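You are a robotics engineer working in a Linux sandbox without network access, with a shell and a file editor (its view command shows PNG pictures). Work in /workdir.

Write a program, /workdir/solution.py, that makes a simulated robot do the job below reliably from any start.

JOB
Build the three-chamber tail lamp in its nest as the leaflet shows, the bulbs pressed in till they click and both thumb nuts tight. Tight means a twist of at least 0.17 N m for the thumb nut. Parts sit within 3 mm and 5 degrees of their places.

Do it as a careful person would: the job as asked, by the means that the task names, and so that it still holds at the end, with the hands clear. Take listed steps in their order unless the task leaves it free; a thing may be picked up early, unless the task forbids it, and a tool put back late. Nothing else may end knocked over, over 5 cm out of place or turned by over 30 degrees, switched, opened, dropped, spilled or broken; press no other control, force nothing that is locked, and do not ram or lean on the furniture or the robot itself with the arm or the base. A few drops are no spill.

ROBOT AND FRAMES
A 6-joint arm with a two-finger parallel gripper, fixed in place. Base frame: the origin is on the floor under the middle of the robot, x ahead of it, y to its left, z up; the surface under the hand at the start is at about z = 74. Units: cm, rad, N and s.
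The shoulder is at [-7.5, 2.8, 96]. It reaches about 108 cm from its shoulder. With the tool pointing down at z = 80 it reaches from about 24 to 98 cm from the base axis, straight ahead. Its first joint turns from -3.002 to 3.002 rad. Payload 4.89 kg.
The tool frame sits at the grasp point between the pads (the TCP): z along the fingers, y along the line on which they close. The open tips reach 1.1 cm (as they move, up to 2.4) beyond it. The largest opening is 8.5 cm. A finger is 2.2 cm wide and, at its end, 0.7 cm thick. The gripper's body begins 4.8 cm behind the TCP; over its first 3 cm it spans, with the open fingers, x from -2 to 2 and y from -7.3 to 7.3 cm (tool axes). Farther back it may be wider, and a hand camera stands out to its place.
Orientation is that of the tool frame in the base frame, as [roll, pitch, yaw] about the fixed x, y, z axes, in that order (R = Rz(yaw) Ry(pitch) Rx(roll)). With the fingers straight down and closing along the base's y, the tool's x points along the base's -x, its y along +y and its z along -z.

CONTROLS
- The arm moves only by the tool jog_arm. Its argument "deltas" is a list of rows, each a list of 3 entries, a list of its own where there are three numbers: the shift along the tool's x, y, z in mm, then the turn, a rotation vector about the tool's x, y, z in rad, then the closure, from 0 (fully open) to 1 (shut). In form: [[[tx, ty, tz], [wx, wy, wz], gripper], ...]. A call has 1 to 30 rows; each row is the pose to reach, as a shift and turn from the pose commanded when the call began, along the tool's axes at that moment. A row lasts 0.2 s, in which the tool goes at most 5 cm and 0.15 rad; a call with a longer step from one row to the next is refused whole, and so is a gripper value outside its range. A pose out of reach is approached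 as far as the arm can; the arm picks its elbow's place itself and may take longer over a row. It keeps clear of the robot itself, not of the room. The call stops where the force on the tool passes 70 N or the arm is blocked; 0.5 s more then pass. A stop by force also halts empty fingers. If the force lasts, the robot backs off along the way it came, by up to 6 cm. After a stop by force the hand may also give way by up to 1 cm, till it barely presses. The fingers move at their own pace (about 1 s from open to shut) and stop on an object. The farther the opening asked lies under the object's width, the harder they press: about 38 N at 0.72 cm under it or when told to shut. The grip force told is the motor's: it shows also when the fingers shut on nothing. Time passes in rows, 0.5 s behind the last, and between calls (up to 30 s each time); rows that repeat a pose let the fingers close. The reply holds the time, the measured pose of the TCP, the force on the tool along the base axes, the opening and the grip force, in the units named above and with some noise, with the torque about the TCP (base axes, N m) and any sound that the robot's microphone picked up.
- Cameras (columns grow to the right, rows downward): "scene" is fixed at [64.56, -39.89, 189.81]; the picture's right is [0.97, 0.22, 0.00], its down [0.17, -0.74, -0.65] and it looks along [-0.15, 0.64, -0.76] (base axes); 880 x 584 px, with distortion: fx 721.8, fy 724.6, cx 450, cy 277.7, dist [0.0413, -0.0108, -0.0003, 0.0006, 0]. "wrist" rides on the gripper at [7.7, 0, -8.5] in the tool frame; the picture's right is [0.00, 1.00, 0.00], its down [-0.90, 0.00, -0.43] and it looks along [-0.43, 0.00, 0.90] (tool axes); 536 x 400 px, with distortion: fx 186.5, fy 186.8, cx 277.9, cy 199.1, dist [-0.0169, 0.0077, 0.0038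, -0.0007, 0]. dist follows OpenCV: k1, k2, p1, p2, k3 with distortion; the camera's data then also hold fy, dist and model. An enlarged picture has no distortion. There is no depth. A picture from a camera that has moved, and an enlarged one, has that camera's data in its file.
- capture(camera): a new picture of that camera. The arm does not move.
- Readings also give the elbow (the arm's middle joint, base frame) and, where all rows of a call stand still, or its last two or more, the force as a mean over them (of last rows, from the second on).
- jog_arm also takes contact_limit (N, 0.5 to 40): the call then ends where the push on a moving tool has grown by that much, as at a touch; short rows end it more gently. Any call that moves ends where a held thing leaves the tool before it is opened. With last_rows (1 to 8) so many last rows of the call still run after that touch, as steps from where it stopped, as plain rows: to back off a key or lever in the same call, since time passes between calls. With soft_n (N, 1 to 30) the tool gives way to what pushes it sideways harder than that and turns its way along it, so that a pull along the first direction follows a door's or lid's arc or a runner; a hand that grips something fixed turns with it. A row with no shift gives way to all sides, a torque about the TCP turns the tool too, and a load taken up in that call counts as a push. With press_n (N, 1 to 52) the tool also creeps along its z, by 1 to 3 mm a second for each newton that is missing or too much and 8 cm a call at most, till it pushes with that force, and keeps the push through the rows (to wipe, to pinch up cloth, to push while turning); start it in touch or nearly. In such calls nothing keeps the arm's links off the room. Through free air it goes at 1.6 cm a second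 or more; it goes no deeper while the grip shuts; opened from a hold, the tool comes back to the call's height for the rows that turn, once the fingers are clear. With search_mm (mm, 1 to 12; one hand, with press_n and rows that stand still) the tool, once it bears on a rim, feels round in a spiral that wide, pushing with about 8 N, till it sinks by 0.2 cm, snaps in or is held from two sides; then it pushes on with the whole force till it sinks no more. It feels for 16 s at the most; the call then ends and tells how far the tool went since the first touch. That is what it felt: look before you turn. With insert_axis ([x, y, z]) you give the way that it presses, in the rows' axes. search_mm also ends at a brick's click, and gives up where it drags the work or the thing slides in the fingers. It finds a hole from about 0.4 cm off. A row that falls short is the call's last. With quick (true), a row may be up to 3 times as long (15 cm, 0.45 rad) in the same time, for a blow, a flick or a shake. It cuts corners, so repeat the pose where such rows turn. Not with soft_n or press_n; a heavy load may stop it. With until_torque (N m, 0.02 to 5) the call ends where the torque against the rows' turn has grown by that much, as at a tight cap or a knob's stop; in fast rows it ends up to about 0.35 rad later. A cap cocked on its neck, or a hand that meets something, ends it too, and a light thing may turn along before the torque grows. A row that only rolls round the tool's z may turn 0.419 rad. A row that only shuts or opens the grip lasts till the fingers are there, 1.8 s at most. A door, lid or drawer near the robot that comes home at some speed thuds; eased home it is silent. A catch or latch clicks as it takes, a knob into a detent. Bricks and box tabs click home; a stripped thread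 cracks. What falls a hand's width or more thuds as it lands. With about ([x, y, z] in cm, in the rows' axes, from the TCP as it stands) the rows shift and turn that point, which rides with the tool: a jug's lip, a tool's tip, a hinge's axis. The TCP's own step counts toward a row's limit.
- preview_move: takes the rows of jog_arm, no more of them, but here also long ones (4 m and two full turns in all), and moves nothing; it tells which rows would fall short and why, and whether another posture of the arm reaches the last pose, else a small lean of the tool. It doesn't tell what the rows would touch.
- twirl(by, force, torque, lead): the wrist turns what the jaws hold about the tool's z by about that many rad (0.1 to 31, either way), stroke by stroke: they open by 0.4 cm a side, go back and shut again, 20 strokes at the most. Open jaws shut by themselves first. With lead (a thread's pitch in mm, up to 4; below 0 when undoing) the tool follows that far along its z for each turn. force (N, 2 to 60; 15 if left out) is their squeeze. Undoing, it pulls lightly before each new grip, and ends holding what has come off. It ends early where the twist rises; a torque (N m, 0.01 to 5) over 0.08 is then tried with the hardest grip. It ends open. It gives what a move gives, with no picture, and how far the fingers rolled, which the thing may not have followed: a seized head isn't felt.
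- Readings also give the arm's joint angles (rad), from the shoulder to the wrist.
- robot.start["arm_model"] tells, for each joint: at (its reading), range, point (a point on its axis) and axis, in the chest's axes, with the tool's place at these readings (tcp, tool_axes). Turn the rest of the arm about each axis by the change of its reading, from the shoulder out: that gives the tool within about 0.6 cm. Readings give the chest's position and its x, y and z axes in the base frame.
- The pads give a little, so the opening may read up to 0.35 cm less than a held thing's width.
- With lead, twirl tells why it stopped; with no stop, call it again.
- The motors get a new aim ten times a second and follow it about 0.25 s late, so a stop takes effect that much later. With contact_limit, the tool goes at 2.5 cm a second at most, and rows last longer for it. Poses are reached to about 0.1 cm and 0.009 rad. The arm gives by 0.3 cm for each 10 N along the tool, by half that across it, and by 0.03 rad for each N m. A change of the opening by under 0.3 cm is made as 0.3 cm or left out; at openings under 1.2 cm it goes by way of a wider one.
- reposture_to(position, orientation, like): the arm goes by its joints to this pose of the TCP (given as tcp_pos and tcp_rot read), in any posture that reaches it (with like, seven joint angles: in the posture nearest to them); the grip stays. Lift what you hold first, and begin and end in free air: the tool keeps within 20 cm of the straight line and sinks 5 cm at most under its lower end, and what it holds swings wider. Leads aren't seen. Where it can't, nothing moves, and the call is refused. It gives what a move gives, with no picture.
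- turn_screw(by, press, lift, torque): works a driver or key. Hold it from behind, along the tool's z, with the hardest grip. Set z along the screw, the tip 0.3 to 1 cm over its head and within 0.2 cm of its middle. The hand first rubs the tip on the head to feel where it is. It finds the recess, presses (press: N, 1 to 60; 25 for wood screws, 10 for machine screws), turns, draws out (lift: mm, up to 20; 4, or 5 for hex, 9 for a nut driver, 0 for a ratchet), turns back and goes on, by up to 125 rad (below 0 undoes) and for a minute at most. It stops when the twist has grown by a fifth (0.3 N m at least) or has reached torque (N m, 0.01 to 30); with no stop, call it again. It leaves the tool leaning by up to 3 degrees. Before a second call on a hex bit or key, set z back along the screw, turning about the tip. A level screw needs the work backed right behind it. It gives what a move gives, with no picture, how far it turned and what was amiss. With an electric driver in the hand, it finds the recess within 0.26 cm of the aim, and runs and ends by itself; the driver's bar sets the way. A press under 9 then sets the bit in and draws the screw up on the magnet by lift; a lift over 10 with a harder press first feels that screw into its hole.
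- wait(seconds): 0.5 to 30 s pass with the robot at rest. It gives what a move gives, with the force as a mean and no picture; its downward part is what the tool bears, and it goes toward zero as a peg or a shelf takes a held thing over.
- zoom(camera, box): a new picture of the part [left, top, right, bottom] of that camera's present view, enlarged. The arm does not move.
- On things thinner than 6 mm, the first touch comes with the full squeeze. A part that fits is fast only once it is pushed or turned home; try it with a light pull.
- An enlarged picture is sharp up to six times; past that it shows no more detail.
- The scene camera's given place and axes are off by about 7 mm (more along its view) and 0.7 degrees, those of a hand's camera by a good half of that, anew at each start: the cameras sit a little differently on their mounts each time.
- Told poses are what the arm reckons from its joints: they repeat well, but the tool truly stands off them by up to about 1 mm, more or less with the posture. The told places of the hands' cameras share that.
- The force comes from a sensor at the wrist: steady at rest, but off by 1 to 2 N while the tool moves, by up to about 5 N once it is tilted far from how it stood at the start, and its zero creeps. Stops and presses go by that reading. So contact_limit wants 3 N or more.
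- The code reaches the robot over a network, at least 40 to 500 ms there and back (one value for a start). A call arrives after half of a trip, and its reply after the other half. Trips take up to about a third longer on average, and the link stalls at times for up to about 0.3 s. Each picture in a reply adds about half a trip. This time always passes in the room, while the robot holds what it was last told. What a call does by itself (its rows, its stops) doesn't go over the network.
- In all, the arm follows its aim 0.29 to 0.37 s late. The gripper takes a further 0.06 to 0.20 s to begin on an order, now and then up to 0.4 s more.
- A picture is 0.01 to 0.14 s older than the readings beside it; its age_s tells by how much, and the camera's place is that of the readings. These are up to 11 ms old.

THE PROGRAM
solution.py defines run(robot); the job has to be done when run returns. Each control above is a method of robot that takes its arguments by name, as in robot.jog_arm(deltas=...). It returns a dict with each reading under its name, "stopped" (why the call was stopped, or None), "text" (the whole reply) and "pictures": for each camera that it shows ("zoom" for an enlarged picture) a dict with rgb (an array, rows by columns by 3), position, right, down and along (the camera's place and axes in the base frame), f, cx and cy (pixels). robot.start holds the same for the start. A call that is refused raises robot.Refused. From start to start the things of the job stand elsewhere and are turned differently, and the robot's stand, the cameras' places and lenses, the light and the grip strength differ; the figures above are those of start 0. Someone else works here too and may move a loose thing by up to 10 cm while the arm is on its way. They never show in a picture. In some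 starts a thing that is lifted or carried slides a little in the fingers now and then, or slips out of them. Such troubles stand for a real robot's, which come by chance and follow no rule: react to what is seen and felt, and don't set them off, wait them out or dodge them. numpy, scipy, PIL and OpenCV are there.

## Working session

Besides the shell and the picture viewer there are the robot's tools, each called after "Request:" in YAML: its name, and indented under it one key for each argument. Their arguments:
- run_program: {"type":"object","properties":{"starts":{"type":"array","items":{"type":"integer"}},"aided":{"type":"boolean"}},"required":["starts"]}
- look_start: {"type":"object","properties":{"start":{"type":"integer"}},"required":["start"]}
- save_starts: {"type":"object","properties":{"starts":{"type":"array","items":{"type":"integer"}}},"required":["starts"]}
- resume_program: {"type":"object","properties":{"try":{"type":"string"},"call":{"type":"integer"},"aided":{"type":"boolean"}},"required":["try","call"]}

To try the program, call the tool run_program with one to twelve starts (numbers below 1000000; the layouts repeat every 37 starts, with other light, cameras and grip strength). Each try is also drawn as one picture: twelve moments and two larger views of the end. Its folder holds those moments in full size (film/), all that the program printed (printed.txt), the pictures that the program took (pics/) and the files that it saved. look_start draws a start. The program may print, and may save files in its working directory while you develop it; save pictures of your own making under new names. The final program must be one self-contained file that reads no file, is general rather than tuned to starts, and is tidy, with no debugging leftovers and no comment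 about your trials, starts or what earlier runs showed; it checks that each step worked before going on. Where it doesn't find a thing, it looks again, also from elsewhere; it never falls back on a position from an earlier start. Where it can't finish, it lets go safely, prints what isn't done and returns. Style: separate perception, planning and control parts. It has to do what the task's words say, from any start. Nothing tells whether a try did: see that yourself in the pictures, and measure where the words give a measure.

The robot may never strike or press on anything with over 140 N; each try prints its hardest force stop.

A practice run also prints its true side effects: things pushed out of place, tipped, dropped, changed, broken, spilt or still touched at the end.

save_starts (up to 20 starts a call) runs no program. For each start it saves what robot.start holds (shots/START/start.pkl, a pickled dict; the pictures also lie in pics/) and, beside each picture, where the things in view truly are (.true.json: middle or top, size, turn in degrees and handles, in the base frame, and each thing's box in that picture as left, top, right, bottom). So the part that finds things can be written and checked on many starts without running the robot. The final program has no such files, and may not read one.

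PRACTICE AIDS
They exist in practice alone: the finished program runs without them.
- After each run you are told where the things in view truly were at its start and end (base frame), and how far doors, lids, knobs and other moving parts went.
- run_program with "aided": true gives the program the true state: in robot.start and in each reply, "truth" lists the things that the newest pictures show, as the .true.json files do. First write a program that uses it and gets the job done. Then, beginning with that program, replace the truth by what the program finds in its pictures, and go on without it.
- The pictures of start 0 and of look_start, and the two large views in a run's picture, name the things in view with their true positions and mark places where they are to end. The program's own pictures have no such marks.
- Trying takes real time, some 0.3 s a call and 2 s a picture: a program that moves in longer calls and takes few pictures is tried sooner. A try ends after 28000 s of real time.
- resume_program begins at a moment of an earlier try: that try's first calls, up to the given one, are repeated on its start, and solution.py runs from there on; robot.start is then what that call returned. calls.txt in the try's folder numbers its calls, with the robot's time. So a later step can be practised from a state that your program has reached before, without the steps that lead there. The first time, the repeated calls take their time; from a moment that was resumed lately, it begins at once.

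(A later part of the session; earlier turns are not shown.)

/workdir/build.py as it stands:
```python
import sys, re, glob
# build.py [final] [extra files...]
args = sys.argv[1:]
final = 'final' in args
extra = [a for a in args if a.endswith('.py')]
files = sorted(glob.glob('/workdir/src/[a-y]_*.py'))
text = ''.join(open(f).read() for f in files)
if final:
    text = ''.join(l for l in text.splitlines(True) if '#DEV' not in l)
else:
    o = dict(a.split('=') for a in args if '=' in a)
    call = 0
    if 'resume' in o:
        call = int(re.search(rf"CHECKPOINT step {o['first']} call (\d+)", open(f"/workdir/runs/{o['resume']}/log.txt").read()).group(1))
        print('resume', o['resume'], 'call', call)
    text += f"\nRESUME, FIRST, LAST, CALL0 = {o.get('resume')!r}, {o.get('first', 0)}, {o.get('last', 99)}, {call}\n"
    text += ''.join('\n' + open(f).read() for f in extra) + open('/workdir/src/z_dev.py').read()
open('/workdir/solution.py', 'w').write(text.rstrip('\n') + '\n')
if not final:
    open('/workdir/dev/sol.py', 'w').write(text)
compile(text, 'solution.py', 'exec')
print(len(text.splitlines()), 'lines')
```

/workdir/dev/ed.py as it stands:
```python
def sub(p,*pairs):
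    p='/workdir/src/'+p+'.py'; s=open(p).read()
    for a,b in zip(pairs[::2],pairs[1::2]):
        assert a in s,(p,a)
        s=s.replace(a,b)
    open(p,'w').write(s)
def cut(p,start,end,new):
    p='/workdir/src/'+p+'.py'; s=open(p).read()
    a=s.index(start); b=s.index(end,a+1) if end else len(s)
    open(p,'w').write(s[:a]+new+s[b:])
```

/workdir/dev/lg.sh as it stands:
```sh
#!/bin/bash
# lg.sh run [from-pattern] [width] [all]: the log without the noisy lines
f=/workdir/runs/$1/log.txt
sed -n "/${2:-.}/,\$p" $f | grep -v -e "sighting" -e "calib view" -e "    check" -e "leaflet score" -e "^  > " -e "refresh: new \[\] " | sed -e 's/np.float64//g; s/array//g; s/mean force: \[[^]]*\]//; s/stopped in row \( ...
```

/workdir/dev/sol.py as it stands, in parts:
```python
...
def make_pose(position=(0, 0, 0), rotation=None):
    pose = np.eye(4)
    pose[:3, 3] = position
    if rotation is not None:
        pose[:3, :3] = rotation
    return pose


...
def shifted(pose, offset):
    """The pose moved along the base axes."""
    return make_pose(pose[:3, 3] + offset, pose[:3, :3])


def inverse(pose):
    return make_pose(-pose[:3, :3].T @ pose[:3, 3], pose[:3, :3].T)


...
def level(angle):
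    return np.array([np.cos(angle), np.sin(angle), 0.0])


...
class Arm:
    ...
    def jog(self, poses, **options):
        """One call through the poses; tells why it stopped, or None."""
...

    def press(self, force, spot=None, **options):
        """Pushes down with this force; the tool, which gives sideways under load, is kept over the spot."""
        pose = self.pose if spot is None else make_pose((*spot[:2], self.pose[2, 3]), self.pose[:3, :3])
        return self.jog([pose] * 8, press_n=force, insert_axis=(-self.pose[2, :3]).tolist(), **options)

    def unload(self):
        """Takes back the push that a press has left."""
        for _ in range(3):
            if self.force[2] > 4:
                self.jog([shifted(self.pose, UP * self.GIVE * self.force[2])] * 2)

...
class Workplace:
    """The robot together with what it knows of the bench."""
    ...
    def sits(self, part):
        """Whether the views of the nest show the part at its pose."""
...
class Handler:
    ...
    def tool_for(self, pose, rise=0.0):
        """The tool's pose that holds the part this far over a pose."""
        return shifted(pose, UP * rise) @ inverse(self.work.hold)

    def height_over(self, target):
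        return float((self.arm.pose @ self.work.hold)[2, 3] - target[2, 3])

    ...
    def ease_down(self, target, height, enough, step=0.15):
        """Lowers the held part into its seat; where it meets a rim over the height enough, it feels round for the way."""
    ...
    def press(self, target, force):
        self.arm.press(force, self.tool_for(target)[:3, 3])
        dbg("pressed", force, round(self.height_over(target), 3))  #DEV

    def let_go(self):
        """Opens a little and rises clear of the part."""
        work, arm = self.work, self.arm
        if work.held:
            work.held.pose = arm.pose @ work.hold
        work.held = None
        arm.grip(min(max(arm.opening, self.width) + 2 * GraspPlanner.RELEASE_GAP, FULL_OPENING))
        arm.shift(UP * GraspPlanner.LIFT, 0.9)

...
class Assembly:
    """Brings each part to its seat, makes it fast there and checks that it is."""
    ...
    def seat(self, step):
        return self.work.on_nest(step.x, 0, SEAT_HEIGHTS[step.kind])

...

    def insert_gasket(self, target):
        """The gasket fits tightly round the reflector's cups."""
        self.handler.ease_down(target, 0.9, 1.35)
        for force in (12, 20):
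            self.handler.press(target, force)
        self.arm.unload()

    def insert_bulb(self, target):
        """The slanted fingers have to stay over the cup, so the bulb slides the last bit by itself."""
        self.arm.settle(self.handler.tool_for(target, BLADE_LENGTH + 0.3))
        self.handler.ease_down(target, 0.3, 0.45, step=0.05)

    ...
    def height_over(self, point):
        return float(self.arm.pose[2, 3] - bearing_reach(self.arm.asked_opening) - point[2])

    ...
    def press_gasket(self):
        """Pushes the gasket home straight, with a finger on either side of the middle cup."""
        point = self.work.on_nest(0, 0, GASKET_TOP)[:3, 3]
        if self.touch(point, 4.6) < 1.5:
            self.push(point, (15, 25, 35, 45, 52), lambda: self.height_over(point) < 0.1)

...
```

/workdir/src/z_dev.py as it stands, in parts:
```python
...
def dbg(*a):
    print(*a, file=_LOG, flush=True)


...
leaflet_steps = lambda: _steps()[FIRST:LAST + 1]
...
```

```bash
cd /workdir && dev/lg.sh 024_start5 "CHECKPOINT step 1" 160 | head -30; grep -E "sighting.*bulb" runs/024_start5/log.txt | head -20; grep TRUTH runs/024_start5/log.txt | grep bulb; dev/lg.sh 024_start0 "CHECKPOINT step 4" 170 | head -32; ls runs/024_start0/*.jpg | tail -22 | head -8; ls runs/024_start5/pics | head -50 | tr '\n' ' '
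```

```text
CHECKPOINT step 1 call 65
located orange bulb [ 4.701 79.528 75.221] z[-0.504 0.861 0.067] h-111.48 0.36
 refresh: new [('orange bulb', ([ 4.7, 79.5, 75. ]), 0.8)] 6 clutter
located orange bulb [ 4.726 79.474 75.135] z[-0.496 0.866 -0.063] h161.46 0.36
 refresh: new [('orange bulb', ([ 4.6, 79.7, 75. ]), 0.62)] 6 clutter
located orange bulb [ 4.699 79.53 75.258] z[-0.499 0.861 0.103] h-94.49 0.4
 refresh: new [('orange bulb', ([ 4.4, 79.9, 75. ]), 0.72)] 6 clutter
located orange bulb [ 4.697 79.538 75.226] z[-0.501 0.861 0.092] h-103.29 0.4
 refresh: new [('orange bulb', ([ 4.4, 79.9, 75. ]), 0.73)] 5 clutter
located orange bulb [ 4.684 79.543 75.249] z[-0.499 0.861 0.099] h-101.09 0.42
 refresh: new [('orange bulb', ([ 4.6, 79.7, 75. ]), 0.62)] 6 clutter
 #168 t281.9 wait0 {'seconds': 0.5} [-0.79, 82.94, 101.71] F [-0.7, 0.6, 0.3] w 8.51 0.1 
CHECKPOINT step 99 call 168
    sighting orange bulb [ 4.607 79.578 75.01 ] z[-0.464  0.884 -0.057] h-103.55 0.81 0.86
    sighting clear bulb [43.996 65.683 75.052] z[ 0.041 -0.996 -0.078] h13.47 0.98 0.89
    sighting clear bulb [30.139 88.53  75.028] z[-0.106 -0.993 -0.045] h-0.90 0.97 0.96
    sighting clear bulb [ 4.608 79.577 75.01 ] z[-0.466  0.883 -0.058] h-107.16 0.55 0.86
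    sighting orange bulb [ 4.695 79.468 75.02 ] z[-0.511  0.859 -0.032] h-133.09 0.95 0.8
    sighting orange bulb [ 4.581 79.66  75.017] z[-0.508  0.86  -0.048] h-125.01 0.95 0.62
    sighting orange bulb [ 4.435 79.909 75.018] z[-0.508  0.859 -0.071] h-107.50 0.95 0.72
    sighting orange bulb [ 4.401 79.888 75.019] z[-0.511  0.856 -0.078] h-105.84 0.96 0.73
    sighting orange bulb [ 4.578 79.669 75.018] z[-0.512  0.857 -0.063] h-112.24 0.95 0.62
   TRUTH orange wedge bulb [5.0, 79.3, 75.3] yaw 115.0 tilt 113
   TRUTH clear wedge bulb [30.4, 89.0, 75.0] yaw -178.0 tilt 94
   TRUTH clear wedge bulb [44.2, 66.2, 75.0] yaw -170.0 tilt 94
   TRUTH bulb rack [12.6, 79.5, 75.0] yaw -61.0 tilt 0
CHECKPOINT step 4 call 234
located gasket [24.218 76.663 75.52 ] z[-0.001 -0.001 1. ] h48.57 0.99
pick gasket [24.218 76.663 77.367] z[ 0. 0. -1.] h-131.43 open 7.0 final True cost 0.0
pre-grasp [24.264 76.662 75.505] z[0.005 0. 1. ] h48.59 0.95 moved [ 0.046 -0.001 -0.014]
 #242 t488.0 jog_a19 {'cl': 5} [24.22, 76.7, 77.45] F [-1.0, 0.2, -0.4] w 6.99 0.1
 TRUTH lamp gasket [24.2, 76.6, 80.1] yaw 49.0 tilt 0
 held steady 0.91 [0.071 0.081 0.007] [-0. -0.002 -0.003]
 held loose 0.91 [0.069 0.081 0.022] [-0. -0.002 -0.003]
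in hand gasket 0.91 
 TRUTH lamp gasket [29.8, 70.0, 75.0] yaw 21.0 tilt 4
 #246 t495.5 jog_a18 [32.38, 67.2, 83.54] F [0.3, 0.4, -1.1] w 4.93 0.1 stopped in row 9: the held thing left the tool; the commanded pose is now the measured one
SETBACK gasket at +0 cm the move was stopped: stopped in row 9: the held thing left the tool; the commanded pose is now the measured one
 #247 t499.0 jog_a13 {'cl': 15} [32.41, 67.22, 87.05] F [-0.8, 0.7, -1.7] w 4.93 0.0
 refresh: new [('gasket', ([29.8, 70.1, 75.5]), 0.78)] 6 clutter
located gasket [29.693 70.106 75.461] z[0.001 0. 1. ] h21.44 0.63
pick gasket [29.693 70.106 77.309] z[ 0. 0. -1.] h-158.56 open 7.0 final True cost 0.0
pre-grasp [29.715 69.975 75.454] z[-0.003 -0.001 1. ] h20.40 0.54 moved [ 0.021 -0.131 -0.008]
 #257 t518.2 jog_a19 {'cl': 5} [29.79, 69.98, 77.33] F [-0.7, 0.9, -1.2] w 7.05 0.0
SETBACK gasket at +0 cm the fingers closed on nothing
 #261 t528.7 jog_a19 {'cl': 15} [29.73, 69.97, 86.99] F [-0.4, 0.1, -1.2] w 6.32 0.1
located gasket [29.692 70.122 75.448] z[-0.002 -0.001 1. ] h21.42 0.61
pick gasket [29.692 70.122 77.295] z[ 0. 0. -1.] h-158.58 open 7.0 final True cost 0.0
pre-grasp [29.74 69.987 75.439] z[-0.001 -0.003 1. ] h20.34 0.55 moved [ 0.048 -0.135 -0.009]
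 #269 t544.3 jog_a20 {'cl': 5} [29.79, 69.96, 77.32] F [-0.3, 0.5, -0.4] w 7.05 0.0
SETBACK gasket at +0 cm the fingers closed on nothing
 #273 t554.8 jog_a19 {'cl': 15} [29.77, 70.0, 87.11] F [-0.7, 0.2, -1.2] w 6.35 0.1
located gasket [29.728 70.112 75.433] z[-0.001 -0.003 1. ] h21.43 0.61
pick gasket [29.728 70.112 77.281] z[ 0. 0. -1.] h-158.57 open 7.0 final True cost 0.0
pre-grasp [29.741 70.001 75.421] z[ 0.003 -0.002 1. ] h20.48 0.58 moved [ 0.013 -0.111 -0.013]
 #281 t570.0 jog_a19 {'cl': 5} [29.72, 70.03, 77.23] F [-0.8, 0.6, -0.8] w 7.05 0.2
SETBACK gasket at +0 cm the fingers closed on nothing
 #285 t580.9 jog_a19 {'cl': 15} [29.73, 70.01, 87.13] F [-0.7, -0.2, -1.5] w 6.35 0.1
runs/024_start0/ov021_held_clear_bulb.jpg
runs/024_start0/ov022_locate_clear_bulb.jpg
runs/024_start0/ov023_pre_clear_bulb.jpg
runs/024_start0/ov024_held_clear_bulb.jpg
runs/024_start0/ov025_held_clear_bulb.jpg
runs/024_start0/ov026_locate_gasket.jpg
runs/024_start0/ov027_pre_gasket.jpg
runs/024_start0/ov028_held_gasket.jpg
000_scene.json 000_scene.png 000_wrist.json 000_wrist.png 002_wrist.json 002_wrist.png 003_zoom.json 003_zoom.png 006_zoom.json 006_zoom.png 008_zoom.json 008_zoom.png 011_zoom.json 011_zoom.png 013_zoom.json 013_zoom.png 016_zoom.json 016_zoom.png 018_zoom.json 018_zoom.png 019_zoom.json 019_zoom.png 022_zoom.json 022_zoom.png 023_zoom.json 023_zoom.png 025_zoom.json 025_zoom.png 026_zoom.json 026_zoom.png 029_zoom.json 029_zoom.png 030_zoom.json 030_zoom.png 032_zoom.json 032_zoom.png 033_zoom.json 033_zoom.png 036_zoom.json 036_zoom.png 037_zoom.json 037_zoom.png 040_zoom.json 040_zoom.png 042_zoom.json 042_zoom.png 044_zoom.json 044_zoom.png 048_zoom.json 048_zoom.png 
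```

```bash
cd /workdir && cat dev/mont.py; ls runs/024_start5/*locate*; python3 dev/mont.py dev/v.png 2 330 runs/024_start5/ov006_locate_orange_bulb.jpg $(ls runs/024_start5/pics/*zoom.png | sed -n 34p) runs/024_start0/ov029_locate_gasket.jpg runs/024_start0/ov030_pre_gasket.jpg
```

```text
import sys,cv2,numpy as np,os
# mont.py out cols height files... : flows pictures into rows of width cols*height*4/3
out,cols,h=sys.argv[1],int(sys.argv[2]),int(sys.argv[3])
W=int(cols*h*1.36); rows=[[]]
for f in sys.argv[4:]:
    im=cv2.imread(f); im=cv2.resize(im,(min(W,int(im.shape[1]*h/im.shape[0])),h),interpolation=cv2.INTER_AREA)
    cv2.putText(im,os.path.basename(f)[:-4],(2,12),0,.45,(0,255,255))
    if sum(i.shape[1] for i in rows[-1])+im.shape[1]>W: rows.append([])
    rows[-1].append(im)
rows=[np.hstack(r) for r in rows]
cv2.imwrite(out,np.vstack([cv2.copyMakeBorder(r,0,0,0,W-r.shape[1],0) for r in rows]))
runs/024_start5/ov001_locate_reflector.jpg
runs/024_start5/ov006_locate_orange_bulb.jpg
runs/024_start5/ov007_locate_orange_bulb.jpg
runs/024_start5/ov008_locate_orange_bulb.jpg
runs/024_start5/ov009_locate_orange_bulb.jpg
runs/024_start5/ov010_locate_orange_bulb.jpg
```

View /workdir/dev/v.png

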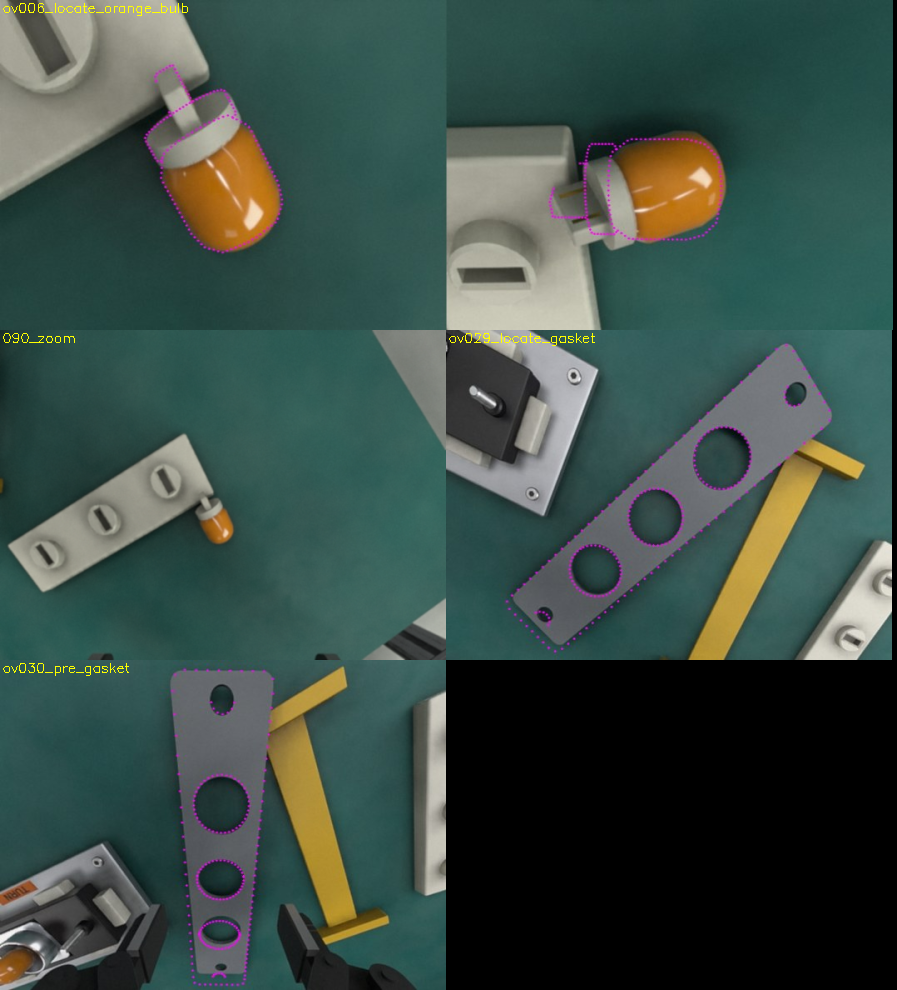

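```bash
cd /workdir && dev/lg.sh 024_start3 "CHECKPOINT step 4" 190 all | sed -n 8,32p; grep -h "^located" runs/024_*/log.txt | awk '{k=$2; if ($3 ~ /^[a-z]/) k=k" "$3; a[k]=a[k]" "$NF} END {for (k in a) print k, a[k]}'; grep -h "^pre-grasp" runs/024_*/log.txt | sed 's/.* h[-0-9.]* //' | awk '{printf "%s ", $1}'; dev/lg.sh 024_start4 "CHECKPOINT step 9" 190 all | head -20
```

```text
 #214 t412.3 jog_a2 [69.06, -29.56, 81.85] F [0.2, -0.3, 0.8] T [0.04, 0.09, -0.03] w 6.99 0.0
 #215 t417.2 jog_a20 {'cl': 5} [69.11, -29.58, 77.33] F [0.0, 0.0, 0.3] T [-0.01, 0.06, 0.0] w 6.99 0.1
 #216 t419.2 jog_a3 [69.11, -29.58, 77.36] F [0.1, 0.2, 0.5] T [-0.18, -0.06, 0.03] w 5.61 18.3 
 TRUTH lamp gasket [69.0, -29.5, 80.0] yaw -46.0 tilt 0
 #217 t421.3 jog_a6 [69.05, -29.57, 81.8] F [0.1, 0.0, -0.7] T [0.0, 0.06, -0.02] w 5.61 18.1
 held steady 0.92 [ 0.098 -0.066 0.001] [ 0. -0. -0.004]
 held loose 0.92 [ 0.104 -0.065 -0.003] [ 0.002 -0. -0.004]
in hand gasket 0.92 
 TRUTH lamp gasket [45.2, -52.5, 82.0] yaw -135.0 tilt 1
 #219 t426.1 jog_a17 [45.26, -52.55, 83.75] F [0.4, 0.0, -0.3] T [-0.01, 0.12, -0.03] w 5.61 18.4
 held steady 0.89 [ 0.018 -0.024 0.004] [ 0.001 -0. 0.001]
 held loose 0.89 [ 0.014 -0.022 0.017] [ 0.006 -0.001 0.001]
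in hand gasket 0.89 
 TRUTH lamp gasket [45.3, -52.3, 81.4] yaw -135.0 tilt 0
 #221 t427.7 jog_a2 [45.36, -52.42, 83.13] F [-0.2, 0.1, 0.1] T [0.0, 0.04, -0.02] w 5.61 18.4
 #222 t428.9 jog_a2 [45.27, -52.54, 83.11] F [0.0, 0.1, 0.3] T [-0.01, 0.05, -0.03] w 5.61 17.8
 TRUTH lamp gasket [45.2, -52.5, 78.5] yaw -135.0 tilt 0
 #223 t434.0 jog_a22 {'cl': 4} [45.28, -52.53, 80.31] F [0.2, 0.0, -0.2] T [0.0, 0.08, 0.0] w 5.61 18.4 TOUCH
lowered to 1.19 force [ 0.2 0. -0.2] [0.0, 0.08, 0.0]
 #224 t436.5 jog_a8 {'press_n': 12} [45.32, -52.6, 80.13] F [1.1, 3.1, 11.1] T [0.04, 0.05, 0.0] w 5.61 18.5 
pressed 12 1.01
 TRUTH lamp gasket [45.3, -52.5, 78.0] yaw -135.0 tilt 0
 #225 t438.9 jog_a8 {'press_n': 20} [45.3, -52.61, 79.74] F [1.3, 3.7, 20.3] T [0.1, 0.16, 0.02] w 5.61 19.3 
pressed 20 0.619
 #226 t440.2 jog_a2 [45.29, -52.6, 79.74] F [2.9, -0.2, 3.7] T [-0.06, 0.07, 0.05] w 5.61 18.6
nut  1.0 1.0 0.65 0.83 0.83 0.96 0.94
red lens  0.55 0.58 0.7 0.76
reflector  0.8 0.84 0.82 0.77 0.77 0.77 0.8
bezel  0.86 0.82 0.8
orange lens  0.75 0.67 0.69
gasket  0.99 0.63 0.61 0.61 0.63 0.64 0.64 0.68 0.93 0.98 0.99 0.99
white lens  0.55 0.76 0.74
clear bulb  0.95 0.94 0.97 0.86 0.96 0.86 0.87 0.82 0.82 0.75 0.75 0.92
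orange bulb  0.93 0.9 0.88 0.93 0.97 0.98 0.91 0.83 0.36 0.36 0.4 0.4 0.42 0.8
0.79 0.95 0.93 0.98 0.9 0.92 0.95 0.54 0.55 0.58 0.57 0.58 0.59 0.58 0.88 0.94 0.91 0.91 0.9 0.95 0.88 0.0 0.82 0.84 0.86 0.8 0.81 0.76 0.98 0.92 0.92 0.86 0.94 0.81 0.88 0.88 0.86 0.88 0.94 0.79 0.73 0.79 0.8 0.72 0.7 0.7 0.8 0.05 0.71 0.89 0.86 0.87 0.93 0.95 0.84 0.77 0.78 0.89 0.7 0.73 CHECKPOINT step 9 call 352
 #353 t722.0 jog_a11 [87.24, 46.57, 88.08] F [-0.9, -0.1, 0.5] T [-0.02, -0.13, 0.0] w 8.51 0.0
located nut [86.236 46.062 74.048] z[-0. 0. 1.] h-31.77 0.65
pick nut [85.664 45.908 77.04 ] z[ 0.239 0.064 -0.969] h-165.00 open 3.7399999999999998 final False cost 0.5
 #356 t725.1 jog_a4 [85.64, 45.92, 81.59] F [0.3, -0.5, 0.4] T [0.07, 0.06, 0.04] w 3.75 0.1
 #357 t726.7 jog_a3 [85.64, 45.92, 81.61] F [0.1, -0.7, 0.5] T [0.09, 0.03, 0.05] w 3.75 0.0 
pre-grasp [86.22 46.026 74.032] z[0.006 0.006 1. ] h-33.24 0.72 moved [-0.017 -0.035 -0.016]
 #359 t728.5 jog_a2 [85.66, 45.9, 81.51] F [0.3, -0.1, 0.3] T [0.02, 0.06, 0.03] w 3.75 0.0
 TRUTH thumb nut [78.9, 45.0, 74.8] yaw 59.0 tilt 0
 #360 t733.3 jog_a19 {'cl': 5} [85.63, 45.87, 77.07] F [0.4, 0.2, 0.4] T [-0.03, 0.08, 0.02] w 3.75 0.0
 #361 t735.2 jog_a3 [85.63, 45.87, 77.07] F [0.3, 0.7, 0.4] T [-0.1, 0.07, -0.01] w 1.89 0.0 
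 #362 t737.3 jog_a3 [85.64, 45.87, 77.08] F [0.3, 0.1, 0.5] T [-0.01, 0.07, 0.01] w 3.08 0.1 
 #363 t739.5 jog_a6 [85.6, 45.88, 81.58] F [0.3, -1.1, -0.5] T [0.15, 0.03, 0.04] w 3.08 0.0
SETBACK nut at -12 cm the fingers closed on nothing
 #364 t744.5 jog_a20 {'cl': 15} [85.6, 45.87, 87.04] F [0.6, -0.3, 0.1] T [0.04, 0.08, 0.0] w 3.08 0.1
 #365 t746.5 jog_a5 [86.46, 41.85, 85.69] F [0.0, -0.1, 0.8] T [0.02, 0.01, -0.01] w 3.08 0.1
 gone nut [86.22 46.026 74.032] z[0.006 0.006 1. ] h-33.24
 refresh: new [('nut', ([78.9, 45.1, 74.1]), 0.78)] 3 clutter
located nut [82.808 39.917 74.048] z[-0. -0. 1.] h-39.40 0.83
pick nut [82.808 39.917 76.842] z[ 0. 0. -1.] h-165.00 open 3.7399999999999998 final True cost 0.0
```

```bash
cd /workdir && python3 - <<'EOF'
import sys; sys.path.insert(0,'/workdir/dev')
from ed import *
cut('e_ctl', '    def press(self', '    def unload', '''    def press(self, force, spot=None, wobble=0.0, **options):
        """Pushes down with this force. The tool, which gives sideways under load, stays over the spot or circles it."""
        pose = self.pose if spot is None else make_pose((*spot[:2], self.pose[2, 3]), self.pose[:3, :3])
        circling = [shifted(pose, wobble * level(row * np.pi / 6)) for row in range(18 if wobble else 0)]
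        return self.jog(circling + [pose] * 8, press_n=force, insert_axis=(-self.pose[2, :3]).tolist(), **options)

''')
cut('g_handle', '    def press(self', '    def let_go', '''    def press(self, target, force, wobble=0.0):
        self.arm.press(force, self.tool_for(target)[:3, 3], wobble)
        dbg("pressed", force, round(self.height_over(target), 3))  #DEV

''')
cut('h_build', '    def insert_gasket', '    def insert_bulb', '''    def insert_gasket(self, target):
        """The gasket fits tightly round the reflector's cups; where it catches on the collars, it is worked over them."""
        self.handler.ease_down(target, 0.9, 1.35)
        for force, wobble in ((12, 0), (20, 0), (16, 0.2), (18, 0.35)):
            if self.handler.height_over(target) > 0.2:
                self.handler.press(target, force, wobble)
        self.arm.unload()

''')
EOF
cat > dev/x_gasket.py <<'EOF'
def run(robot):
    work = Workplace(robot)
    job = Assembly(work)
    step = leaflet_steps()[0]
    part = [t for t in work.things if t.kind == "gasket"][0]
    target = job.seat(step)
    work.arm.asked_opening = 5.1
    job.handler.width = 5.6
    work.held = part
    work.hold = inverse(work.arm.pose) @ shifted(target, (0.0, -0.08, 0.619))
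    for force, wobble in ((16, 0.2), (18, 0.35)):
        if job.handler.height_over(target) > 0.2:
            job.handler.press(target, force, wobble)
    work.arm.unload()
    job.handler.let_go()
    part.pose, part.fitted, step.part = target, True, part
    job.press_gasket()
    work.sits(part)
EOF
python3 build.py dev/x_gasket.py resume=024_start3 first=4 last=4
```

```text
resume 024_start3 call 207
2170 lines
```

Request:
resume_program:
  try: "024_start3"
  call: 225
  aided: true

```text
start 3: the program ran to its end; ended at 482 s after 19 calls; force stops 0; side effects: none; picture: runs/025_start3/film.png
truly, at the start (base frame, cm): triple reflector middle [49.5, -29.3, 74.8], turned -35.0 degrees; lamp gasket middle [69.1, -29.5, 75.6], turned -45.0 degrees; lamp bezel middle [28.3, -68.6, 75.8], turned -45.0 degrees; orange lens middle [39.4, -88.7, 75.8], turned 76.0 degrees; red lens middle [16.5, -86.1, 75.8], turned 27.0 degrees; white lens middle [11.1, -64.5, 75.8], turned 177.0 degrees; orange wedge bulb middle [88.7, -32.0, 75.0], turned -104.0 degrees; clear wedge bulb middle [57.5, -54.0, 75.0], turned -4.0 degrees; clear wedge bulb middle [59.4, -40.6, 75.0], turned -83.0 degrees; thumb nut middle [1.1, -74.7, 74.8], turned 157.0 degrees; thumb nut middle [33.2, -44.6, 74.8], turned 56.0 degrees; lamp housing middle [45.3, -52.3, 77.5], turned -135.0 degrees
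truly, at the end (base frame, cm): triple reflector middle [45.2, -52.3, 77.7], turned -135.0 degrees; lamp gasket middle [45.2, -52.4, 77.4], turned -135.0 degrees; lamp bezel middle [28.3, -68.6, 75.8], turned -45.0 degrees; orange lens middle [39.4, -88.7, 75.8], turned 76.0 degrees; red lens middle [16.5, -86.1, 75.8], turned 27.0 degrees; white lens middle [11.1, -64.5, 75.8], turned 177.0 degrees; orange wedge bulb middle [49.5, -48.1, 78.7], turned -134.0 degrees; clear wedge bulb middle [45.2, -52.3, 78.7], turned 45.0 degrees; clear wedge bulb middle [41.0, -56.6, 78.7], turned 44.0 degrees; thumb nut middle [1.1, -74.7, 74.8], turned 157.0 degrees; thumb nut middle [33.2, -44.6, 74.8], turned 56.0 degrees; lamp housing middle [45.2, -52.3, 77.5], turned -135.0 degrees; blue parts rest middle [28.3, -68.6, 74.7], turned -135.0 degrees; leaflet middle [66.2, -74.5, 87.3], turned -124.0 degrees
```

```bash
cd /workdir && dev/lg.sh 025_start3 . 190 all | grep -v TRUTH| head -14; python3 dev/mont.py dev/v.png 4 220 runs/024_start1/*locate*lens* runs/024_start6/*locate*lens* runs/024_start4/*locate_nut*
```

```text
 #208 t445.0 jog_a26 {'press_n': 16} [45.25, -52.51, 79.08] F [-0.6, 0.9, 14.1] T [0.15, 0.16, 0.01] w 5.61 18.8 
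pressed 16 -0.051
 #209 t446.2 jog_a2 [45.24, -52.51, 79.09] F [0.7, -1.6, 3.5] T [0.08, 0.13, 0.01] w 5.61 18.6
 #210 t448.3 jog_a3 [45.24, -52.51, 79.1] F [0.0, -0.1, 0.3] T [0.02, 0.04, -0.01] w 6.32 0.1 
 #211 t450.3 jog_a6 [45.22, -52.4, 83.32] F [0.3, 0.0, -0.4] T [0.0, 0.12, -0.04] w 6.32 0.0
 #212 t454.1 jog_a14 [45.21, -52.38, 83.22] F [0.3, 0.0, 0.1] T [0.01, 0.09, -0.02] w 4.64 0.0
 #213 t455.5 jog_a3 [45.21, -52.38, 83.22] F [0.2, -0.2, 0.0] T [0.04, 0.07, -0.02] w 4.64 0.1 
 #214 t456.8 jog_a2 [45.23, -52.51, 82.7] F [0.1, 0.1, 0.5] T [-0.01, 0.07, -0.03] w 4.64 0.1
 #215 t458.0 jog_a2 [45.3, -52.37, 82.69] F [-0.1, -0.2, 0.5] T [0.02, 0.03, -0.02] w 4.64 0.2
 #216 t459.3 jog_a2 [45.29, -52.38, 82.7] F [0.2, -0.1, 0.3] T [0.01, 0.08, -0.02] w 4.64 0.1
 #217 t465.2 jog_a29 {'cl': 4} [45.28, -52.48, 79.78] F [0.3, -0.1, 0.9] T [0.0, 0.07, -0.01] w 4.64 0.4 TOUCH
touch at 0.085
 #218 t467.6 jog_a8 {'press_n': 15} [45.29, -52.46, 79.69] F [-0.8, 1.2, 15.3] T [0.05, 0.07, -0.01] w 4.68 2.7 
pressed 15 -0.005 0
```

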